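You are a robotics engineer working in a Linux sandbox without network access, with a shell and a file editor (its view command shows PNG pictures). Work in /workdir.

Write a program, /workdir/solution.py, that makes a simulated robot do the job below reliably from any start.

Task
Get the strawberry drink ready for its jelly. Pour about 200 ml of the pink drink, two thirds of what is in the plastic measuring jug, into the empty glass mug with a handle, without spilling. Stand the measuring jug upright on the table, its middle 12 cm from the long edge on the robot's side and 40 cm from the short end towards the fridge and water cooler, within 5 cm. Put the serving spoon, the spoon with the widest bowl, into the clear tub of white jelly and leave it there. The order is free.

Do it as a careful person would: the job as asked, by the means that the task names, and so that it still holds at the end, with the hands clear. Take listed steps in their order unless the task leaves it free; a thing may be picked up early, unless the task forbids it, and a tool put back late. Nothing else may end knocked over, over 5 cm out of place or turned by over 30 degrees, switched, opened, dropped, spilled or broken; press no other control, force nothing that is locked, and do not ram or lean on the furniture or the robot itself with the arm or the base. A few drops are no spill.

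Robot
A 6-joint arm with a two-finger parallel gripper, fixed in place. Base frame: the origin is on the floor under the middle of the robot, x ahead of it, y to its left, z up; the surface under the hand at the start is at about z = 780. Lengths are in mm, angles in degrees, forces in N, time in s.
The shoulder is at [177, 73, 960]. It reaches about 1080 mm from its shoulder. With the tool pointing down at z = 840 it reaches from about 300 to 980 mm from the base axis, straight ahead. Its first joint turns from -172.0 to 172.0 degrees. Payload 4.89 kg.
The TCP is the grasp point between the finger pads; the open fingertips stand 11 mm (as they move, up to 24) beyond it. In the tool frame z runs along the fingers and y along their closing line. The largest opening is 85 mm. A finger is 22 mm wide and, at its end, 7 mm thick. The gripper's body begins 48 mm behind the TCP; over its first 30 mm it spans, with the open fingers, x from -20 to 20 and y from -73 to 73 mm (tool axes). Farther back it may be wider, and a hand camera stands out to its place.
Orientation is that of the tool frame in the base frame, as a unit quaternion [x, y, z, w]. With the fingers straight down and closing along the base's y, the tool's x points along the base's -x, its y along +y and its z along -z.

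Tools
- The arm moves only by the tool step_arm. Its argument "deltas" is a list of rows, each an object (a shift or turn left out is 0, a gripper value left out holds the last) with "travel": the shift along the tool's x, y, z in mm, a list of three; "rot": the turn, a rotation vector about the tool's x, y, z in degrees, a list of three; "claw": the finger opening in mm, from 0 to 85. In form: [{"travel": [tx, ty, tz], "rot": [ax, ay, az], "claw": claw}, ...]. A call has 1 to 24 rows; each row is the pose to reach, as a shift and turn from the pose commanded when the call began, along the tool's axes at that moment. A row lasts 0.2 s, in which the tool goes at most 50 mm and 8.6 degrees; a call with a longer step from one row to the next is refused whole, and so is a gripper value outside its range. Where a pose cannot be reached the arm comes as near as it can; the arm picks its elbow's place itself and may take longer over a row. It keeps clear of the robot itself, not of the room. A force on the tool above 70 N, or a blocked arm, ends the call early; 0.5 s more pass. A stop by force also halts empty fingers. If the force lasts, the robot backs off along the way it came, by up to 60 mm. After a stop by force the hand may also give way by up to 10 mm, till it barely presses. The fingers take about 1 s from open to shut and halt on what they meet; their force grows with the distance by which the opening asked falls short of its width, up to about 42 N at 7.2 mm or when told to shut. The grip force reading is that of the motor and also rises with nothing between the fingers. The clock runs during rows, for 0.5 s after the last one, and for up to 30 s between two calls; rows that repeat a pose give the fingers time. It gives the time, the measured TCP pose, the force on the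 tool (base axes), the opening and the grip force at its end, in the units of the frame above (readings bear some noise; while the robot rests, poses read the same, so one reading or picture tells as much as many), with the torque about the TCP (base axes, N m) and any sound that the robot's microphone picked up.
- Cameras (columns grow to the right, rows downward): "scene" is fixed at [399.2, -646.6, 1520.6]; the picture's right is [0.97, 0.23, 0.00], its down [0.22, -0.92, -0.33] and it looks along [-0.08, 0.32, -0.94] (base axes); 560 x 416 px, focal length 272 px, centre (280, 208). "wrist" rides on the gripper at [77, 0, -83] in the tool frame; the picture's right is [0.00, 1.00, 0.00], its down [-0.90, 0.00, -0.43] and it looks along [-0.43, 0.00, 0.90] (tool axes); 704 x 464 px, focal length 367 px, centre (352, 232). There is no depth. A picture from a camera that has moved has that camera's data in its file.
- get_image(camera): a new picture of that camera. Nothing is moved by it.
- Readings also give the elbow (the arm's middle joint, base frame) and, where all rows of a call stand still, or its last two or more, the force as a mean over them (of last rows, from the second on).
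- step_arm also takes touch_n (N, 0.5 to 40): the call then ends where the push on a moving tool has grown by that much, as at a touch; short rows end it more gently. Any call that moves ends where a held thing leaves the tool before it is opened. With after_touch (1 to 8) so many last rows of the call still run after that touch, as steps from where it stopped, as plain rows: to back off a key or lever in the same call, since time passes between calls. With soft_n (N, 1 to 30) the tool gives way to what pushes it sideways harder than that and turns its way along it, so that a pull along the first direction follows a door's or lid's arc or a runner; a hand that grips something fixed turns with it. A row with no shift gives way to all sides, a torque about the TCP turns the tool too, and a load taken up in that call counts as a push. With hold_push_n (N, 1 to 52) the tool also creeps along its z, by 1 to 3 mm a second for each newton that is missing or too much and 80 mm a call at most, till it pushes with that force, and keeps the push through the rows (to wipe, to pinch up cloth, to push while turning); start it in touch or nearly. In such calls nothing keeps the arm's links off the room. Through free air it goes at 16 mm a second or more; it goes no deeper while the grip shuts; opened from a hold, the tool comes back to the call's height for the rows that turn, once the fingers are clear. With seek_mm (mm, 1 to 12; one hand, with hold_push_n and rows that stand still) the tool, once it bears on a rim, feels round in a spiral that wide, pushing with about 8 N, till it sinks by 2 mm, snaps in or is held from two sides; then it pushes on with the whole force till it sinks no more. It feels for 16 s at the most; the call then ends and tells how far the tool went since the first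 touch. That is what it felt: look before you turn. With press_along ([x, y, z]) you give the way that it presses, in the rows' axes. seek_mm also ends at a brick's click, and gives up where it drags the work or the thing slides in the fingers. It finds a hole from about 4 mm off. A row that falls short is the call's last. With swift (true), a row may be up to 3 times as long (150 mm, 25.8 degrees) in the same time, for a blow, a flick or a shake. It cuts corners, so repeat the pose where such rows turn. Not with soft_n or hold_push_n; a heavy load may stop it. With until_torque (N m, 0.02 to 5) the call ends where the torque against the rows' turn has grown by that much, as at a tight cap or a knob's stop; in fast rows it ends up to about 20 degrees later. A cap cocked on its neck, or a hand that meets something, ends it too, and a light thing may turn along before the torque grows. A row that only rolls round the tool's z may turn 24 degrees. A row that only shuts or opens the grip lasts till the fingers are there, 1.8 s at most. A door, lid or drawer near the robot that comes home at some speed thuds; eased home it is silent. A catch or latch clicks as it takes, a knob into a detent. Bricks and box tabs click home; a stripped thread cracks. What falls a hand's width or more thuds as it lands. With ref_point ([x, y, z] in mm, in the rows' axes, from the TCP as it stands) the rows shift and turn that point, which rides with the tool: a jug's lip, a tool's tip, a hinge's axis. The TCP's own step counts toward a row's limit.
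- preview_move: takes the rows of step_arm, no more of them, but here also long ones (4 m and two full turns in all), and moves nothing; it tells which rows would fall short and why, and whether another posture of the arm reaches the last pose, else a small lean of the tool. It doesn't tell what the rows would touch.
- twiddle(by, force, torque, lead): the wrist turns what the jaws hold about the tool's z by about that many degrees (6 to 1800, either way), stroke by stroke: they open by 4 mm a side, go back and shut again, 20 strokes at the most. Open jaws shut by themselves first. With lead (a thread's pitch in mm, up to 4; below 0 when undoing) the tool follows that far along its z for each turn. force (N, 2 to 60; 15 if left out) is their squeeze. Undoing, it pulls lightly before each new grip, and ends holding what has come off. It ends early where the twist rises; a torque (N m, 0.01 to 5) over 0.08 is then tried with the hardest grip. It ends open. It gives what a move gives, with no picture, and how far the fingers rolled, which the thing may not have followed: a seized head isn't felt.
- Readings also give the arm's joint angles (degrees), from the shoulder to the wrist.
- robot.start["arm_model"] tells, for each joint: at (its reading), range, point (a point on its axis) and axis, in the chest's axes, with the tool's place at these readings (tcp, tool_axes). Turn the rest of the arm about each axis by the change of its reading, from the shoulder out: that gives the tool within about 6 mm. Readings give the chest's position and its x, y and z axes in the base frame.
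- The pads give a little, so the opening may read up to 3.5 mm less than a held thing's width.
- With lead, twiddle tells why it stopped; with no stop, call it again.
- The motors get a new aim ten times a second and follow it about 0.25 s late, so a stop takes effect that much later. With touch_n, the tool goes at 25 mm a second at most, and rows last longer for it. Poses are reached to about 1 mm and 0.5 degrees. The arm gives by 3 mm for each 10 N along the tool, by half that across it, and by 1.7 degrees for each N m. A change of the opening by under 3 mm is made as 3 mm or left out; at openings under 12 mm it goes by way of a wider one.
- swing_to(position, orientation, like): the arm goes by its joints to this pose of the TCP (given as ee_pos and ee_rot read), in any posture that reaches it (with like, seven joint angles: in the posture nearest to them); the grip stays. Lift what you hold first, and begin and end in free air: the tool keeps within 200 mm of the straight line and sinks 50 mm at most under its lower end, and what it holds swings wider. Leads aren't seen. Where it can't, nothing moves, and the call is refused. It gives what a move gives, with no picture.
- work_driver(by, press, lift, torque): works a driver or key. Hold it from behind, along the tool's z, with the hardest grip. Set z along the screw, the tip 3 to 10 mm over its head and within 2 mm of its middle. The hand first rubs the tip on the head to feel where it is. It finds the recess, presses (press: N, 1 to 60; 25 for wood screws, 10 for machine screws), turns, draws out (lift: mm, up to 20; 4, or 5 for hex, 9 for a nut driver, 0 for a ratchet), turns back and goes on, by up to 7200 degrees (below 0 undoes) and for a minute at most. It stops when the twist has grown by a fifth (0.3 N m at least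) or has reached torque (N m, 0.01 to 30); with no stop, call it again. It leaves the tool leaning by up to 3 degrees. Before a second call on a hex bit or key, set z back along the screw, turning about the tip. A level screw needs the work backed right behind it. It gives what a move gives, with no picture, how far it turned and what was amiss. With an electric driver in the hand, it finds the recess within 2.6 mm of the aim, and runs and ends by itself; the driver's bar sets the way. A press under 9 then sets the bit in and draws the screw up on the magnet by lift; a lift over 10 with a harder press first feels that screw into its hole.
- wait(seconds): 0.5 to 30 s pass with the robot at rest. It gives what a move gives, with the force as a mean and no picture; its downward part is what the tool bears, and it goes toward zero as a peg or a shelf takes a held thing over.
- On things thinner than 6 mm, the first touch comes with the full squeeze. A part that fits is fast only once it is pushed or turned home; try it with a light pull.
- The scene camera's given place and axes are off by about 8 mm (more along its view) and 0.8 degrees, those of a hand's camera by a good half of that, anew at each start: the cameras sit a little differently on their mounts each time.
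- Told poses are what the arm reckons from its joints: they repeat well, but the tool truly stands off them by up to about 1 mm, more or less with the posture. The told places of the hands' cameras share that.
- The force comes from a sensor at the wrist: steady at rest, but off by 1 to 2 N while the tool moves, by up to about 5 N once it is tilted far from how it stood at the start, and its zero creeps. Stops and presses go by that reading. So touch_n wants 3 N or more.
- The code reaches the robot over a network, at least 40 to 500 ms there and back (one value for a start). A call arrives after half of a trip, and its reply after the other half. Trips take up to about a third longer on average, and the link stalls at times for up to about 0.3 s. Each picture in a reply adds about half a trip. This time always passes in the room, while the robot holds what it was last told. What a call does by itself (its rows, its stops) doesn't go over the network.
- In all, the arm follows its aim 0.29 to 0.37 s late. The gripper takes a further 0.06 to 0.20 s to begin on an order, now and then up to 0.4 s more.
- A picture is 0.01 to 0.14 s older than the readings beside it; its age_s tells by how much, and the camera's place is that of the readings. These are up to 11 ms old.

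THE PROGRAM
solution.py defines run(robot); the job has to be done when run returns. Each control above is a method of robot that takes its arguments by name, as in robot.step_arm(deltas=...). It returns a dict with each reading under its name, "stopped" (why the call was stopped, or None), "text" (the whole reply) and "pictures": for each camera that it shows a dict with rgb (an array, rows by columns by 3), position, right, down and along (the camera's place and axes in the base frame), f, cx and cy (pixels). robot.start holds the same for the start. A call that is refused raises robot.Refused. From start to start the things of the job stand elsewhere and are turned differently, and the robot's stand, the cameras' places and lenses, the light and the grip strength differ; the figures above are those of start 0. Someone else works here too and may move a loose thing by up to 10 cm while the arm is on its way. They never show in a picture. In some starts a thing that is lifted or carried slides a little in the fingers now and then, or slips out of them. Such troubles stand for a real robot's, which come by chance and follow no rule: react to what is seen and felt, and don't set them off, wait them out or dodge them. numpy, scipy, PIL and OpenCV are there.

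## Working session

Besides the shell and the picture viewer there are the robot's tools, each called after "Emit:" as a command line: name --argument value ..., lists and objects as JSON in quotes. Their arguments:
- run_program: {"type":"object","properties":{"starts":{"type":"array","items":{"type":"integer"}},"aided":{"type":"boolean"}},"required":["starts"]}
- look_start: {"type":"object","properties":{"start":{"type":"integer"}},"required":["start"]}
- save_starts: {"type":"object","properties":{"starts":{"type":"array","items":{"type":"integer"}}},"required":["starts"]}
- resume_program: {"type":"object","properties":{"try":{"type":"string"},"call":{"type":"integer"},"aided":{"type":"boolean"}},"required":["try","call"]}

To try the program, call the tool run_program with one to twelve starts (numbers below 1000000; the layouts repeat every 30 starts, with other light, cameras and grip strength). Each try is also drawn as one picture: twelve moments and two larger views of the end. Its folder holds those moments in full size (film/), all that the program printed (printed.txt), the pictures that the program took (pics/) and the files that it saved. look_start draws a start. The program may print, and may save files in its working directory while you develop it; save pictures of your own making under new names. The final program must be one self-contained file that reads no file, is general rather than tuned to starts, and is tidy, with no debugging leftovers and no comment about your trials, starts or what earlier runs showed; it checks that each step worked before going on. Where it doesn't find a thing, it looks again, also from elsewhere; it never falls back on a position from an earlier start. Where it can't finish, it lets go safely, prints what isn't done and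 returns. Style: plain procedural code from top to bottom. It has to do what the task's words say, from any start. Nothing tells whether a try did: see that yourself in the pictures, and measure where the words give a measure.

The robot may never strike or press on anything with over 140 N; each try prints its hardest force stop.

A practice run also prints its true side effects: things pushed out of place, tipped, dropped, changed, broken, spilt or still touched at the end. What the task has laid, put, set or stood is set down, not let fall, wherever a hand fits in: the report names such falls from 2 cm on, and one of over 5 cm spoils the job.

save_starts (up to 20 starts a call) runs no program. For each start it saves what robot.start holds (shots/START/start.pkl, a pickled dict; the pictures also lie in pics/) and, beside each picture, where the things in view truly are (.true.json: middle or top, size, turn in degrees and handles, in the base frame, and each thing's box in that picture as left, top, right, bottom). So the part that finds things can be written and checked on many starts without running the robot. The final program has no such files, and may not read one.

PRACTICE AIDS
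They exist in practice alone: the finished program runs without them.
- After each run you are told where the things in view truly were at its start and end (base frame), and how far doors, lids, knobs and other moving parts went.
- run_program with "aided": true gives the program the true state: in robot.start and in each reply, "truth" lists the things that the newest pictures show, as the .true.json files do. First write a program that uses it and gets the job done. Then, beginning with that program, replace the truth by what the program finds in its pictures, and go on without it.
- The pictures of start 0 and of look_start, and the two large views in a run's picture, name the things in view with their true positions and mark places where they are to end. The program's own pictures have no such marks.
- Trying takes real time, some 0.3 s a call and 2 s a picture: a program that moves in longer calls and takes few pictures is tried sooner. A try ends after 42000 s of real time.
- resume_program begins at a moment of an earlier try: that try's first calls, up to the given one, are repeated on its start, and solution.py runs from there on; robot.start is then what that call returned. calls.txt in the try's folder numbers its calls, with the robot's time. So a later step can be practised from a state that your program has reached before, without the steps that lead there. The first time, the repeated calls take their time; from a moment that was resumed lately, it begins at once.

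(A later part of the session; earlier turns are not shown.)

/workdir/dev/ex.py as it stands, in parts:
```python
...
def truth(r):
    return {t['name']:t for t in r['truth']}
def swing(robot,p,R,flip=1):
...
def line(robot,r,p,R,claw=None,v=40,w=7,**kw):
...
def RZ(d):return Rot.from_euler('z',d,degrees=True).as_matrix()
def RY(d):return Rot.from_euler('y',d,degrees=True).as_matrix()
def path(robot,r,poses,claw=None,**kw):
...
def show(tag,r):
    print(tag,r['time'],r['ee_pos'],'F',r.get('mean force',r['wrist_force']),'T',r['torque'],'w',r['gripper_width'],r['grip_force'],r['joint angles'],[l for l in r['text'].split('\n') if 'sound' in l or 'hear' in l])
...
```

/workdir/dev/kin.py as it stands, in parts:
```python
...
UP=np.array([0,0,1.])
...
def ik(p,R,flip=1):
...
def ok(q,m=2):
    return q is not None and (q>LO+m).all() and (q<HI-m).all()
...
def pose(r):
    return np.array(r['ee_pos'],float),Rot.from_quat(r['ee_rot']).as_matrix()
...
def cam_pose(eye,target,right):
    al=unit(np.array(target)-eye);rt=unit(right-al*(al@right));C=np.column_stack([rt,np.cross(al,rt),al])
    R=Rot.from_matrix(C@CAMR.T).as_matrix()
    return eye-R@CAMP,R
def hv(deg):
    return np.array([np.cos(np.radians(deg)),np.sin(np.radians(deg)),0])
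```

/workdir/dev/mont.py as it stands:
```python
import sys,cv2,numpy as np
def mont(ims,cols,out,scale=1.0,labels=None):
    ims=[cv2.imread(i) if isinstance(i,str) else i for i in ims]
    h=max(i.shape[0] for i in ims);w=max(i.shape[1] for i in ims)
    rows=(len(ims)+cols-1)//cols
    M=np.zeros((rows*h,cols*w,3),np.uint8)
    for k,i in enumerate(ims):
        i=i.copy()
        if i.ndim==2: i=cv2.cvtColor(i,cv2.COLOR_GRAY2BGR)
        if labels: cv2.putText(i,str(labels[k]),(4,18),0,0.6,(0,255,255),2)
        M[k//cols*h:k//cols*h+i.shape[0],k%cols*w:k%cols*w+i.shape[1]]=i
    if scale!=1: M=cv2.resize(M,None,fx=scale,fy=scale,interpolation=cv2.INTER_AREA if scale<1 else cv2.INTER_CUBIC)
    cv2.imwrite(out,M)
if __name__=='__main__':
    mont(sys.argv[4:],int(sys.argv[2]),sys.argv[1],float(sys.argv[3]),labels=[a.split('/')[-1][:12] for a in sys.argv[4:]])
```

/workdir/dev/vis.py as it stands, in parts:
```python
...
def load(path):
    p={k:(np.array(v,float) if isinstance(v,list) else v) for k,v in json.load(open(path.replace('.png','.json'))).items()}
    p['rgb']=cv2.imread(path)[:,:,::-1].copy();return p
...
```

View /workdir/view/a.png

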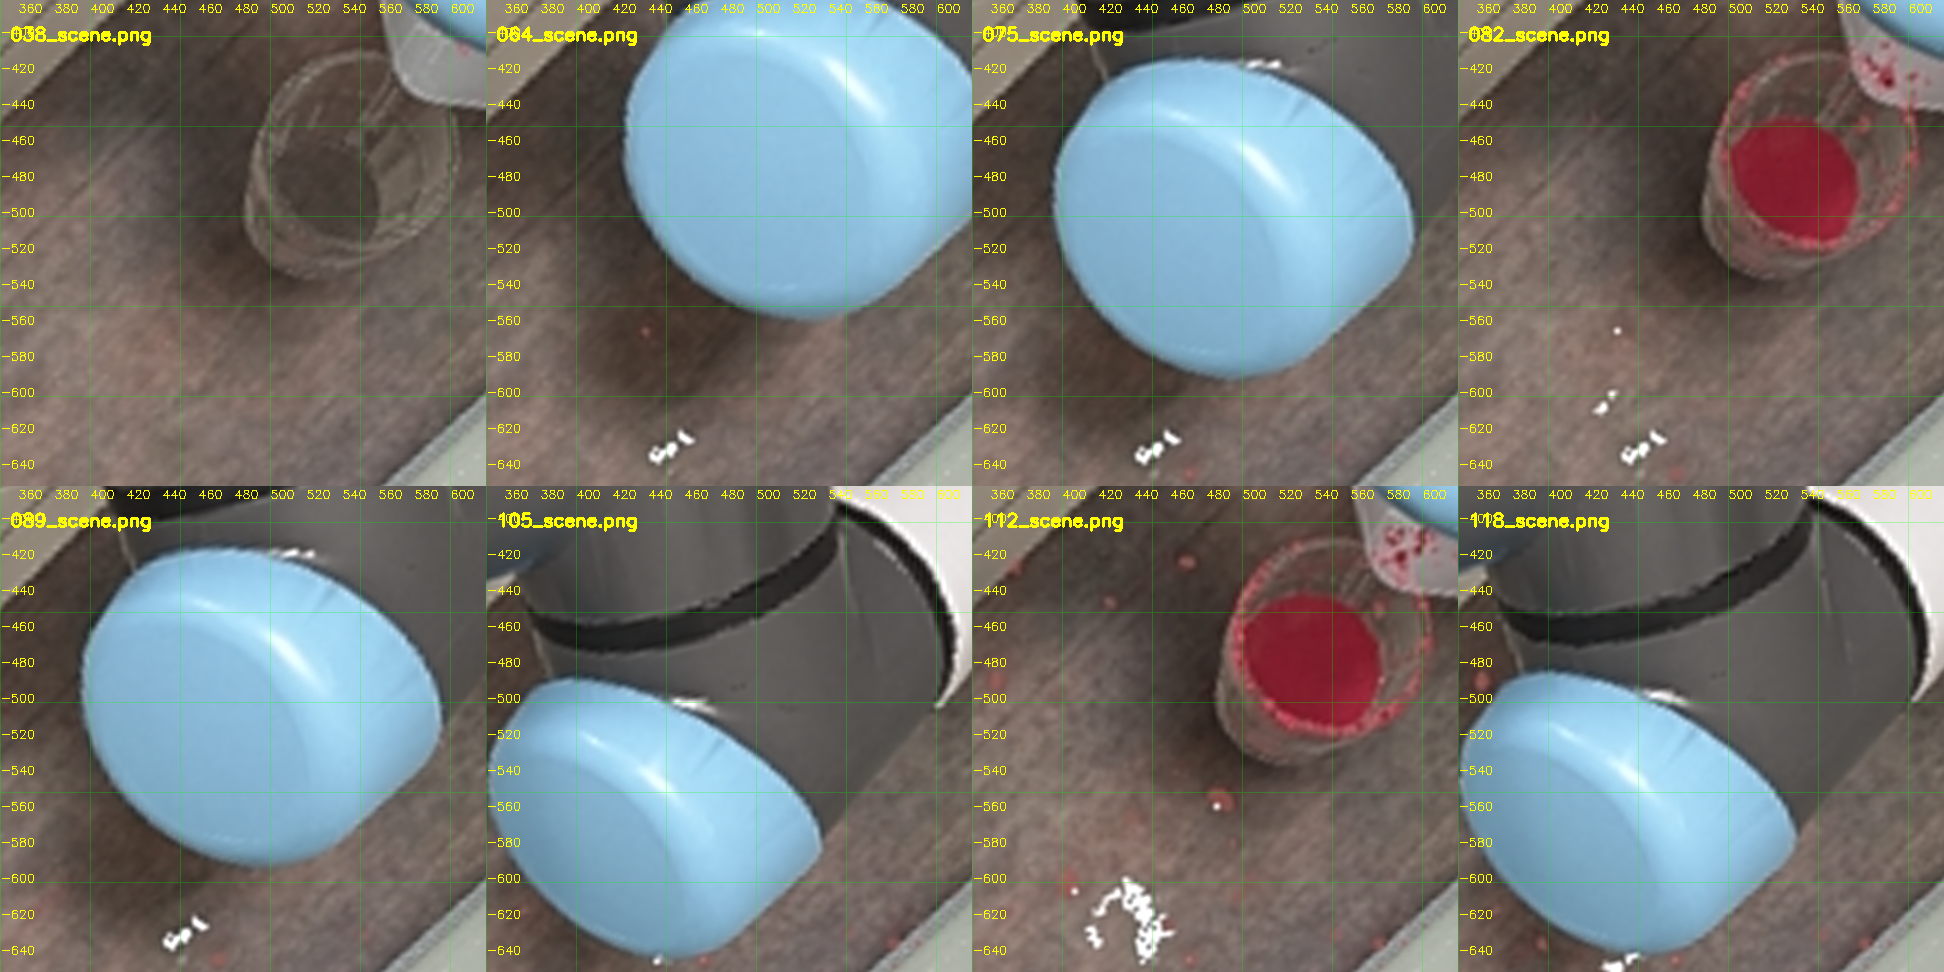

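```bash
cd /workdir && cat > solution.py <<'E'
import sys,os,pickle,json
sys.path.insert(0,'/workdir/dev')
from ex import *
D=np.diag([1,-1,-1.])
GP=np.array([72.5,0,102]);GR=RY(15)@D;LIP=np.array([-70,0,145.])
def pp(m,psi,t,back=15,gap=6):
    J=RZ(psi)@RY(-t);l=m+hv(psi)*back
    c,s=np.cos(np.radians(t)),np.sin(np.radians(t))
    a=np.array([10.5*c,10.5*s]);b=np.array([18*c+145*s,18*s-145*c])
    x=45-back
    l[2]=912+gap+max(0,-np.interp(x,[a[0],b[0]],[a[1],b[1]]))+max(0,55-t)*.8*min(1,t/20)
    return l+J@(GP-LIP),J@GR
def hold(j,psi):
    return j+RZ(psi)@GP,RZ(psi)@GR
def az(p):return np.degrees(np.arctan2(p[1],p[0]-60))
def unw(psi,p):
    a=az(p)-10;return a+(psi-a)%360
def carry(robot,r,j0,y0,j1,y1,v=25,w=6):
    n=int(np.ceil(1.5*max(np.linalg.norm(j1-j0)/v,abs(y1-y0)/w,1)))
    s=np.arange(1,n+1)/n;s=s*s*(3-2*s)
    return path(robot,r,[hold(j0+(j1-j0)*k,y0+(y1-y0)*k) for k in s])
def run(robot):
    r=robot.start
    m=np.array([525,-467,0.])-24*hv(59);psi=100
    if r['time']<1:
        T=truth(robot.start)
        jy=T['measuring jug']['yaw'];j=np.array(T['measuring jug']['centre'])-16.5*hv(jy);j[2]=780
        jy=unw(jy,j)
        p,R=hold(j,jy)
        r=swing(robot,p-R[:,2]*90,R)
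        r=line(robot,r,p,R,claw=50,v=20)
        r=robot.step_arm(deltas=[{'claw':0}])
        r=line(robot,r,p+UP*30,R,v=6)
        r=line(robot,r,p+UP*152,R,v=15)
        robot.get_image(camera='wrist')
        j1=m+hv(psi)*85;j1[2]=932
        r=carry(robot,r,j+UP*152,jy,j1,psi)
        robot.get_image(camera='wrist')
        r=path(robot,r,[(lambda a:(a[0]+UP*14*(1-t/50),a[1]))(pp(m,psi,t)) for t in np.linspace(0,50,18)[1:]])
        r=robot.wait(seconds=.5)
        return
    Q=json.load(open('/workdir/dev/queue.json'));P=Q.pop(0);json.dump(Q,open('/workdir/dev/queue.json','w'))
    print(P)
    k=dict(back=P['back'],gap=P['gap'])
    r=line(robot,r,*pp(m,psi,54,**k),v=8,w=2)
    robot.get_image(camera='wrist')
    ts=list(np.arange(54,P['end'],P['rate']*.2))[1:]+[P['end']]*int(P['hold']/.2)+list(np.arange(P['end'],54,-2.5))[1:]+[54]*3
    r=path(robot,r,[pp(m,psi,t,**k) for t in ts]);show('end',r)
    robot.get_image(camera='wrist');robot.get_image(camera='scene')
E
python3 - <<'E'
import json
json.dump([dict(back=15,gap=6,rate=5,end=75,hold=2),dict(back=-5,gap=6,rate=5,end=75,hold=2),dict(back=15,gap=6,rate=12,end=75,hold=2),dict(back=15,gap=6,rate=1.5,end=75,hold=2)],open('/workdir/dev/queue.json','w'))
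E
```

```text
(no output)
```

Emit:
run_program --starts '[0]' --aided true

```text
start 0: the program ran to its end; ended at 23 s after 11 calls; force stops 0; side effects: measuring jug tipped; measuring jug is still touched; picture: runs/012_start0/film.png
truly, at the start (base frame, mm): measuring jug middle [700.0, -307.0, 852.0], turned -163.0 degrees; glass mug middle [525.0, -467.0, 846.0], turned 59.0 degrees; table front strip top [442.0, -513.0, 780.0], turned -135.0 degrees; serving spoon middle [170.0, -806.0, 791.0], turned 74.0 degrees; clear plastic tub middle [666.0, -644.0, 812.0], turned 43.0 degrees
truly, at the end (base frame, mm): measuring jug middle [491.0, -365.0, 951.0], turned 100.0 degrees; glass mug middle [525.0, -467.0, 846.0], turned 59.0 degrees; table front strip top [442.0, -513.0, 780.0], turned -135.0 degrees; serving spoon middle [170.0, -806.0, 791.0], turned 74.0 degrees; clear plastic tub middle [666.0, -644.0, 812.0], turned 43.0 degrees; coconut jelly middle [666.0, -645.0, 790.0]
```

Emit:
resume_program --try "012_start0" --call 11

```text
start 0: the program ran to its end; ended at 35 s after 6 calls; force stops 0; side effects: measuring jug tipped; measuring jug is still touched; picture: runs/013_start0/film.png
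truly, at the start (base frame, mm): measuring jug middle [700.0, -307.0, 852.0], turned -163.0 degrees; glass mug middle [525.0, -467.0, 846.0], turned 59.0 degrees; table front strip top [442.0, -513.0, 780.0], turned -135.0 degrees; serving spoon middle [170.0, -806.0, 791.0], turned 74.0 degrees; clear plastic tub middle [666.0, -644.0, 812.0], turned 43.0 degrees
truly, at the end (base frame, mm): measuring jug middle [492.0, -369.0, 953.0], turned 100.0 degrees; glass mug middle [525.0, -469.0, 846.0], turned 59.0 degrees; table front strip top [442.0, -513.0, 780.0], turned -135.0 degrees; serving spoon middle [170.0, -806.0, 791.0], turned 74.0 degrees; clear plastic tub middle [666.0, -644.0, 812.0], turned 43.0 degrees; coconut jelly middle [666.0, -645.0, 790.0]
{'back': 15, 'gap': 6, 'rate': 5, 'end': 75, 'hold': 2}
end 34.3 [489.3, -355.3, 1016.3] F [-3.54, 3.07, 3.76] T [-0.18, -0.27, -0.23] w 20.8 32.7 [-59.4, 28.3, 0.0, 71.9, 62.9, 76.8, 16.4] []
```

Emit:
resume_program --try "012_start0" --call 11

```text
start 0: the program ran to its end; ended at 35 s after 6 calls; force stops 0; side effects: measuring jug tipped; measuring jug is still touched; picture: runs/014_start0/film.png
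truly, at the start (base frame, mm): measuring jug middle [700.0, -307.0, 852.0], turned -163.0 degrees; glass mug middle [525.0, -467.0, 846.0], turned 59.0 degrees; table front strip top [442.0, -513.0, 780.0], turned -135.0 degrees; serving spoon middle [170.0, -806.0, 791.0], turned 74.0 degrees; clear plastic tub middle [666.0, -644.0, 812.0], turned 43.0 degrees
truly, at the end (base frame, mm): measuring jug middle [494.0, -387.0, 966.0], turned 100.0 degrees; glass mug middle [525.0, -468.0, 846.0], turned 59.0 degrees; table front strip top [442.0, -513.0, 780.0], turned -135.0 degrees; serving spoon middle [170.0, -806.0, 791.0], turned 74.0 degrees; clear plastic tub middle [666.0, -644.0, 812.0], turned 43.0 degrees; coconut jelly middle [666.0, -645.0, 790.0]
{'back': -5, 'gap': 6, 'rate': 5, 'end': 75, 'hold': 2}
end 34.7 [492.5, -376.0, 1028.9] F [-2.63, -0.17, -1.57] T [-0.04, -0.25, -0.19] w 20.8 32.7 [-60.1, 30.6, 0.0, 66.5, 59.7, 77.3, 15.7] []
```

Emit:
resume_program --try "012_start0" --call 11

```text
start 0: the program ran to its end; ended at 32 s after 6 calls; force stops 0; side effects: measuring jug tipped; measuring jug is still touched; picture: runs/015_start0/film.png
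truly, at the start (base frame, mm): measuring jug middle [700.0, -307.0, 852.0], turned -163.0 degrees; glass mug middle [525.0, -467.0, 846.0], turned 59.0 degrees; table front strip top [442.0, -513.0, 780.0], turned -135.0 degrees; serving spoon middle [170.0, -806.0, 791.0], turned 74.0 degrees; clear plastic tub middle [666.0, -644.0, 812.0], turned 43.0 degrees
truly, at the end (base frame, mm): measuring jug middle [493.0, -372.0, 952.0], turned 100.0 degrees; glass mug middle [526.0, -473.0, 846.0], turned 59.0 degrees; table front strip top [442.0, -513.0, 780.0], turned -135.0 degrees; serving spoon middle [170.0, -806.0, 791.0], turned 74.0 degrees; clear plastic tub middle [666.0, -644.0, 812.0], turned 43.0 degrees; coconut jelly middle [666.0, -645.0, 790.0]
{'back': 15, 'gap': 6, 'rate': 12, 'end': 75, 'hold': 2}
end 31.9 [489.8, -356.2, 1014.7] F [-3.78, 3.53, 6.82] T [-0.38, -0.28, -0.24] w 20.8 32.9 [-59.2, 28.4, 0.0, 72.0, 63.6, 77.4, 16.6] []
```

Emit:
resume_program --try "012_start0" --call 11

```text
start 0: the program ran to its end; ended at 46 s after 8 calls; force stops 0; side effects: measuring jug tipped; measuring jug is still touched; picture: runs/016_start0/film.png
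truly, at the start (base frame, mm): measuring jug middle [700.0, -307.0, 852.0], turned -163.0 degrees; glass mug middle [525.0, -467.0, 846.0], turned 59.0 degrees; table front strip top [442.0, -513.0, 780.0], turned -135.0 degrees; serving spoon middle [170.0, -806.0, 791.0], turned 74.0 degrees; clear plastic tub middle [666.0, -644.0, 812.0], turned 43.0 degrees
truly, at the end (base frame, mm): measuring jug middle [492.0, -369.0, 952.0], turned 99.0 degrees; glass mug middle [526.0, -470.0, 846.0], turned 59.0 degrees; table front strip top [442.0, -513.0, 780.0], turned -135.0 degrees; serving spoon middle [170.0, -806.0, 791.0], turned 74.0 degrees; clear plastic tub middle [666.0, -644.0, 812.0], turned 43.0 degrees; coconut jelly middle [666.0, -645.0, 790.0]
{'back': 15, 'gap': 6, 'rate': 1.5, 'end': 75, 'hold': 2}
end 45.7 [489.6, -353.6, 1014.8] F [-3.57, 3.41, 5.1] T [-0.36, -0.28, -0.28] w 20.8 33.0 [-59.2, 28.5, 0.0, 71.9, 62.8, 77.1, 16.9] []
```

```bash
cd /workdir && ls runs/013_start0/pics runs/016_start0/pics; python3 dev/mont.py view/a.png 3 0.9 $(ls runs/013_start0/pics/*.png | tail -3) $(ls runs/014_start0/pics/*.png | tail -3) runs/012_start0/pics/0{0,1}[1-9]_wrist.png 2>&1 | tail -1; ls runs/012_start0/pics
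```

```text
runs/013_start0/pics:
018_wrist.json
018_wrist.png
022_wrist.json
022_wrist.png
023_scene.json
023_scene.png

runs/016_start0/pics:
019_wrist.json
019_wrist.png
027_wrist.json
027_wrist.png
028_scene.json
028_scene.png
000_scene.json
000_scene.png
000_wrist.json
000_wrist.png
008_wrist.json
008_wrist.png
012_wrist.json
012_wrist.png
```

View /workdir/view/a.png

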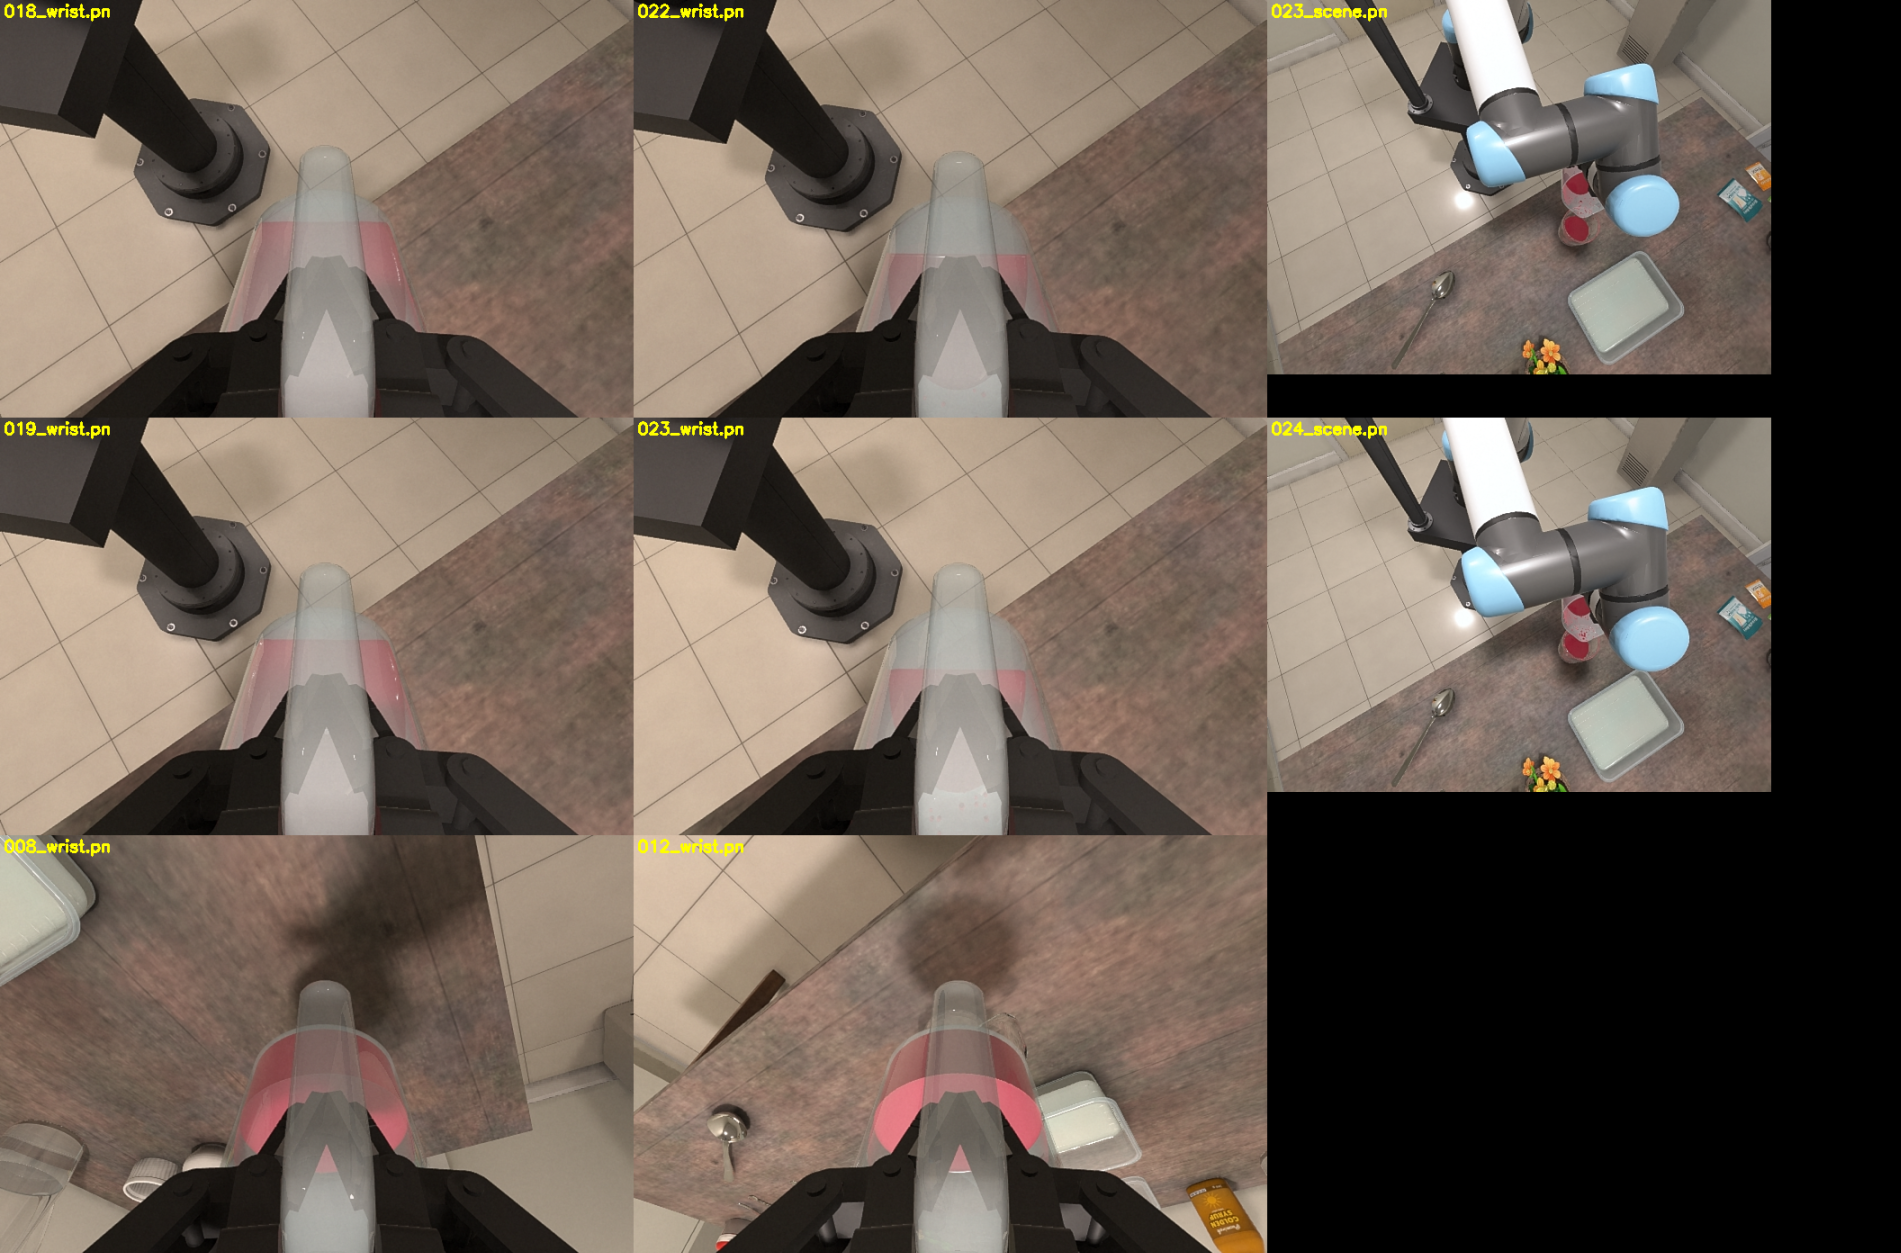

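```bash
cd /workdir && sed -i 's/psi=100/psi=180/' solution.py && python3 - <<'E'
import json
json.dump([dict(back=10,gap=6,rate=5,end=75,hold=2),dict(back=10,gap=12,rate=5,end=75,hold=2),dict(back=10,gap=20,rate=5,end=75,hold=2),dict(back=10,gap=35,rate=5,end=75,hold=2),dict(back=-15,gap=12,rate=5,end=75,hold=2),dict(back=30,gap=12,rate=5,end=75,hold=2)],open('/workdir/dev/queue.json','w'))
E
```

```text
(no output)
```

Emit:
run_program --starts '[0]' --aided true

```text
start 0: the program ran to its end; ended at 20 s after 10 calls; force stops 0; side effects: measuring jug tipped; measuring jug is still touched; picture: runs/017_start0/film.png
truly, at the start (base frame, mm): measuring jug middle [700.0, -307.0, 852.0], turned -163.0 degrees; glass mug middle [525.0, -467.0, 846.0], turned 59.0 degrees; table front strip top [442.0, -513.0, 780.0], turned -135.0 degrees; serving spoon middle [170.0, -806.0, 791.0], turned 74.0 degrees; clear plastic tub middle [666.0, -644.0, 812.0], turned 43.0 degrees
truly, at the end (base frame, mm): measuring jug middle [389.0, -488.0, 952.0], turned 180.0 degrees; glass mug middle [525.0, -467.0, 846.0], turned 59.0 degrees; serving spoon middle [170.0, -806.0, 791.0], turned 74.0 degrees; clear plastic tub middle [666.0, -644.0, 812.0], turned 43.0 degrees; artificial flower bunch middle [496.0, -839.0, 877.0], turned -135.0 degrees; coconut jelly middle [666.0, -645.0, 790.0]; woven flower basket middle [511.0, -843.0, 826.0], turned -135.0 degrees
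```

Emit:
resume_program --try "017_start0" --call 10

```text
start 0: the program ran to its end; ended at 31 s after 6 calls; force stops 0; side effects: measuring jug tipped; measuring jug is still touched; picture: runs/018_start0/film.png
truly, at the start (base frame, mm): measuring jug middle [700.0, -307.0, 852.0], turned -163.0 degrees; glass mug middle [525.0, -467.0, 846.0], turned 59.0 degrees; table front strip top [442.0, -513.0, 780.0], turned -135.0 degrees; serving spoon middle [170.0, -806.0, 791.0], turned 74.0 degrees; clear plastic tub middle [666.0, -644.0, 812.0], turned 43.0 degrees
truly, at the end (base frame, mm): measuring jug middle [396.0, -488.0, 956.0], turned 180.0 degrees; glass mug middle [526.0, -467.0, 846.0], turned 59.0 degrees; serving spoon middle [170.0, -806.0, 791.0], turned 74.0 degrees; clear plastic tub middle [666.0, -644.0, 812.0], turned 43.0 degrees; artificial flower bunch middle [496.0, -839.0, 877.0], turned -135.0 degrees; coconut jelly middle [666.0, -645.0, 790.0]; woven flower basket middle [511.0, -843.0, 826.0], turned -135.0 degrees
{'back': 10, 'gap': 6, 'rate': 5, 'end': 75, 'hold': 2}
end 30.9 [383.8, -487.7, 1019.2] F [-4.45, -0.18, 0.77] T [-0.09, -0.29, -0.03] w 20.8 32.7 [-56.9, 27.4, 0.0, 75.9, 79.3, 122.3, -49.7] []
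```

Emit:
resume_program --try "017_start0" --call 10

```text
start 0: the program ran to its end; ended at 31 s after 6 calls; force stops 0; side effects: measuring jug tipped; measuring jug is still touched; picture: runs/019_start0/film.png
truly, at the start (base frame, mm): measuring jug middle [700.0, -307.0, 852.0], turned -163.0 degrees; glass mug middle [525.0, -467.0, 846.0], turned 59.0 degrees; table front strip top [442.0, -513.0, 780.0], turned -135.0 degrees; serving spoon middle [170.0, -806.0, 791.0], turned 74.0 degrees; clear plastic tub middle [666.0, -644.0, 812.0], turned 43.0 degrees
truly, at the end (base frame, mm): measuring jug middle [396.0, -487.0, 962.0], turned -180.0 degrees; glass mug middle [525.0, -467.0, 846.0], turned 59.0 degrees; table front strip top [442.0, -513.0, 780.0], turned -135.0 degrees; serving spoon middle [170.0, -806.0, 791.0], turned 74.0 degrees; clear plastic tub middle [666.0, -644.0, 812.0], turned 43.0 degrees; artificial flower bunch middle [496.0, -839.0, 877.0], turned -135.0 degrees; coconut jelly middle [666.0, -645.0, 790.0]; woven flower basket middle [511.0, -843.0, 826.0], turned -135.0 degrees
{'back': 10, 'gap': 12, 'rate': 5, 'end': 75, 'hold': 2}
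end 30.8 [384.7, -487.7, 1024.6] F [-2.38, 0.18, -1.8] T [-0.05, -0.29, -0.01] w 20.8 32.7 [-57.0, 27.4, 0.0, 74.9, 78.1, 121.6, -50.1] []
```

Emit:
resume_program --try "017_start0" --call 10

```text
start 0: the program ran to its end; ended at 31 s after 6 calls; force stops 0; side effects: measuring jug tipped; measuring jug is still touched; picture: runs/020_start0/film.png
truly, at the start (base frame, mm): measuring jug middle [700.0, -307.0, 852.0], turned -163.0 degrees; glass mug middle [525.0, -467.0, 846.0], turned 59.0 degrees; table front strip top [442.0, -513.0, 780.0], turned -135.0 degrees; serving spoon middle [170.0, -806.0, 791.0], turned 74.0 degrees; clear plastic tub middle [666.0, -644.0, 812.0], turned 43.0 degrees
truly, at the end (base frame, mm): measuring jug middle [395.0, -487.0, 970.0], turned 180.0 degrees; glass mug middle [525.0, -467.0, 846.0], turned 59.0 degrees; table front strip top [442.0, -513.0, 780.0], turned -135.0 degrees; serving spoon middle [170.0, -806.0, 791.0], turned 74.0 degrees; clear plastic tub middle [666.0, -644.0, 812.0], turned 43.0 degrees; artificial flower bunch middle [496.0, -839.0, 877.0], turned -135.0 degrees; coconut jelly middle [666.0, -645.0, 790.0]; woven flower basket middle [511.0, -843.0, 826.0], turned -135.0 degrees
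{'back': 10, 'gap': 20, 'rate': 5, 'end': 75, 'hold': 2}
end 31.0 [383.8, -487.6, 1032.7] F [-2.26, 0.25, -1.91] T [-0.02, -0.32, -0.04] w 20.8 32.7 [-57.0, 27.1, 0.0, 74.2, 77.1, 121.9, -49.8] []
```

Emit:
resume_program --try "017_start0" --call 10

```text
start 0: the program ran to its end; ended at 32 s after 6 calls; force stops 0; side effects: measuring jug tipped; measuring jug is still touched; picture: runs/021_start0/film.png
truly, at the start (base frame, mm): measuring jug middle [700.0, -307.0, 852.0], turned -163.0 degrees; glass mug middle [525.0, -467.0, 846.0], turned 59.0 degrees; table front strip top [442.0, -513.0, 780.0], turned -135.0 degrees; serving spoon middle [170.0, -806.0, 791.0], turned 74.0 degrees; clear plastic tub middle [666.0, -644.0, 812.0], turned 43.0 degrees
truly, at the end (base frame, mm): measuring jug middle [395.0, -487.0, 985.0], turned -180.0 degrees; glass mug middle [525.0, -467.0, 846.0], turned 59.0 degrees; table front strip top [442.0, -513.0, 780.0], turned -135.0 degrees; serving spoon middle [170.0, -806.0, 791.0], turned 74.0 degrees; clear plastic tub middle [666.0, -644.0, 812.0], turned 43.0 degrees; artificial flower bunch middle [496.0, -839.0, 877.0], turned -135.0 degrees; coconut jelly middle [666.0, -645.0, 790.0]; woven flower basket middle [511.0, -843.0, 826.0], turned -135.0 degrees
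{'back': 10, 'gap': 35, 'rate': 5, 'end': 75, 'hold': 2}
end 31.4 [384.0, -487.4, 1047.7] F [-2.12, 0.18, -1.76] T [-0.03, -0.21, -0.04] w 20.8 32.7 [-57.0, 26.8, 0.0, 72.5, 75.1, 121.9, -49.9] []
```

Emit:
resume_program --try "017_start0" --call 10

```text
start 0: the program ran to its end; ended at 32 s after 6 calls; force stops 0; side effects: measuring jug tipped; measuring jug is still touched; picture: runs/022_start0/film.png
truly, at the start (base frame, mm): measuring jug middle [700.0, -307.0, 852.0], turned -163.0 degrees; glass mug middle [525.0, -467.0, 846.0], turned 59.0 degrees; table front strip top [442.0, -513.0, 780.0], turned -135.0 degrees; serving spoon middle [170.0, -806.0, 791.0], turned 74.0 degrees; clear plastic tub middle [666.0, -644.0, 812.0], turned 43.0 degrees
truly, at the end (base frame, mm): measuring jug middle [420.0, -488.0, 978.0], turned -180.0 degrees; glass mug middle [525.0, -467.0, 846.0], turned 59.0 degrees; table front strip top [442.0, -513.0, 780.0], turned -135.0 degrees; serving spoon middle [170.0, -806.0, 791.0], turned 74.0 degrees; clear plastic tub middle [666.0, -644.0, 812.0], turned 43.0 degrees; coconut jelly middle [666.0, -645.0, 790.0]; artificial flower bunch middle [496.0, -839.0, 877.0], turned -135.0 degrees; woven flower basket middle [511.0, -843.0, 826.0], turned -135.0 degrees
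{'back': -15, 'gap': 12, 'rate': 5, 'end': 75, 'hold': 2}
end 31.6 [408.9, -487.6, 1040.6] F [-2.32, 0.24, -1.87] T [0.0, -0.3, -0.05] w 20.8 32.7 [-55.3, 29.4, 0.0, 69.4, 73.8, 121.1, -48.2] []
```

Emit:
resume_program --try "017_start0" --call 10

```text
start 0: the program ran to its end; ended at 31 s after 6 calls; force stops 0; side effects: measuring jug tipped; measuring jug is still touched; picture: runs/023_start0/film.png
truly, at the start (base frame, mm): measuring jug middle [700.0, -307.0, 852.0], turned -163.0 degrees; glass mug middle [525.0, -467.0, 846.0], turned 59.0 degrees; table front strip top [442.0, -513.0, 780.0], turned -135.0 degrees; serving spoon middle [170.0, -806.0, 791.0], turned 74.0 degrees; clear plastic tub middle [666.0, -644.0, 812.0], turned 43.0 degrees
truly, at the end (base frame, mm): measuring jug middle [375.0, -488.0, 952.0], turned -180.0 degrees; glass mug middle [525.0, -467.0, 846.0], turned 59.0 degrees; serving spoon middle [170.0, -806.0, 791.0], turned 74.0 degrees; clear plastic tub middle [666.0, -644.0, 812.0], turned 43.0 degrees; artificial flower bunch middle [496.0, -839.0, 877.0], turned -135.0 degrees; coconut jelly middle [666.0, -645.0, 790.0]; woven flower basket middle [511.0, -843.0, 826.0], turned -135.0 degrees
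{'back': 30, 'gap': 12, 'rate': 5, 'end': 75, 'hold': 2}
end 30.8 [364.5, -488.0, 1014.8] F [-2.4, 0.21, -1.75] T [-0.04, -0.29, -0.01] w 20.8 32.7 [-58.4, 25.7, 0.0, 79.2, 81.7, 122.5, -51.5] []
```

```bash
cd /workdir && cp solution.py dev/exp_pour.py && cat > solution.py <<'E'
import sys,os,pickle,json
sys.path.insert(0,'/workdir/dev')
from ex import *
D=np.diag([1,-1,-1.])
GP=np.array([72.5,0,102]);GR=RY(15)@D
def az(p):return np.degrees(np.arctan2(p[1],p[0]-60))
def run(robot):
    T=truth(robot.start);log=[]
    def snap(tag,r):
        if r is None:print('fail',tag);return
        g=robot.get_image(camera='wrist');T.update(truth(g));log.append((tag,g['pictures']['wrist'],pose(r),r['time']))
    def look(tag,eye,tg,roll=0):
        snap(tag,swing(robot,*cam_pose(eye,tg,hv(az(eye)+90+roll))))
    B=np.array([60,0,0.])
    V=[(0,680,1250,40,0),(-25,580,1200,90,20),(-45,720,1260,90,0),(-62,540,1200,60,-20),(-85,650,1250,40,0)]
    if az(robot.start['ee_pos'])<-45:V=V[::-1]
    for a,rho,z,out,roll in V:
        look('survey',B+hv(a)*rho+UP*z,B+hv(a)*(rho+out)+UP*780,roll)
    def at(n,off=0):
        t=T[n];c=np.array(t['centre'])-off*hv(t['yaw']);c[2]=780;return c,t['yaw']
    c,y=at('serving spoon');look('spoon',c+UP*330,c)
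    c,y=at('clear plastic tub');look('tub',c+UP*380-hv(az(c))*100,c)
    c,y=at('glass mug',24)
    for s in(-1,1):look('mug',c+UP*370+hv(az(c)+90)*60*s,c+UP*100+hv(az(c))*20)
    c,y=at('measuring jug',16.5)
    for s in(-1,1):look('jug',c+UP*400+hv(az(c)+90)*60*s,c+UP*100+hv(az(c))*20)
    for dy in (0,7,-7):
        p,R=c+RZ(y+dy)@GP,RZ(y+dy)@GR
        if ok(ik(p-R[:,2]*100,R)):
            snap('pre',swing(robot,p-R[:,2]*100,R));break
    pickle.dump((log,T),open('data.pkl','wb'))
    print({n:t.get('size') for n,t in T.items() if n in('serving spoon','clear plastic tub','glass mug','measuring jug')},log[-1][3])
E
```

```text
(no output)
```

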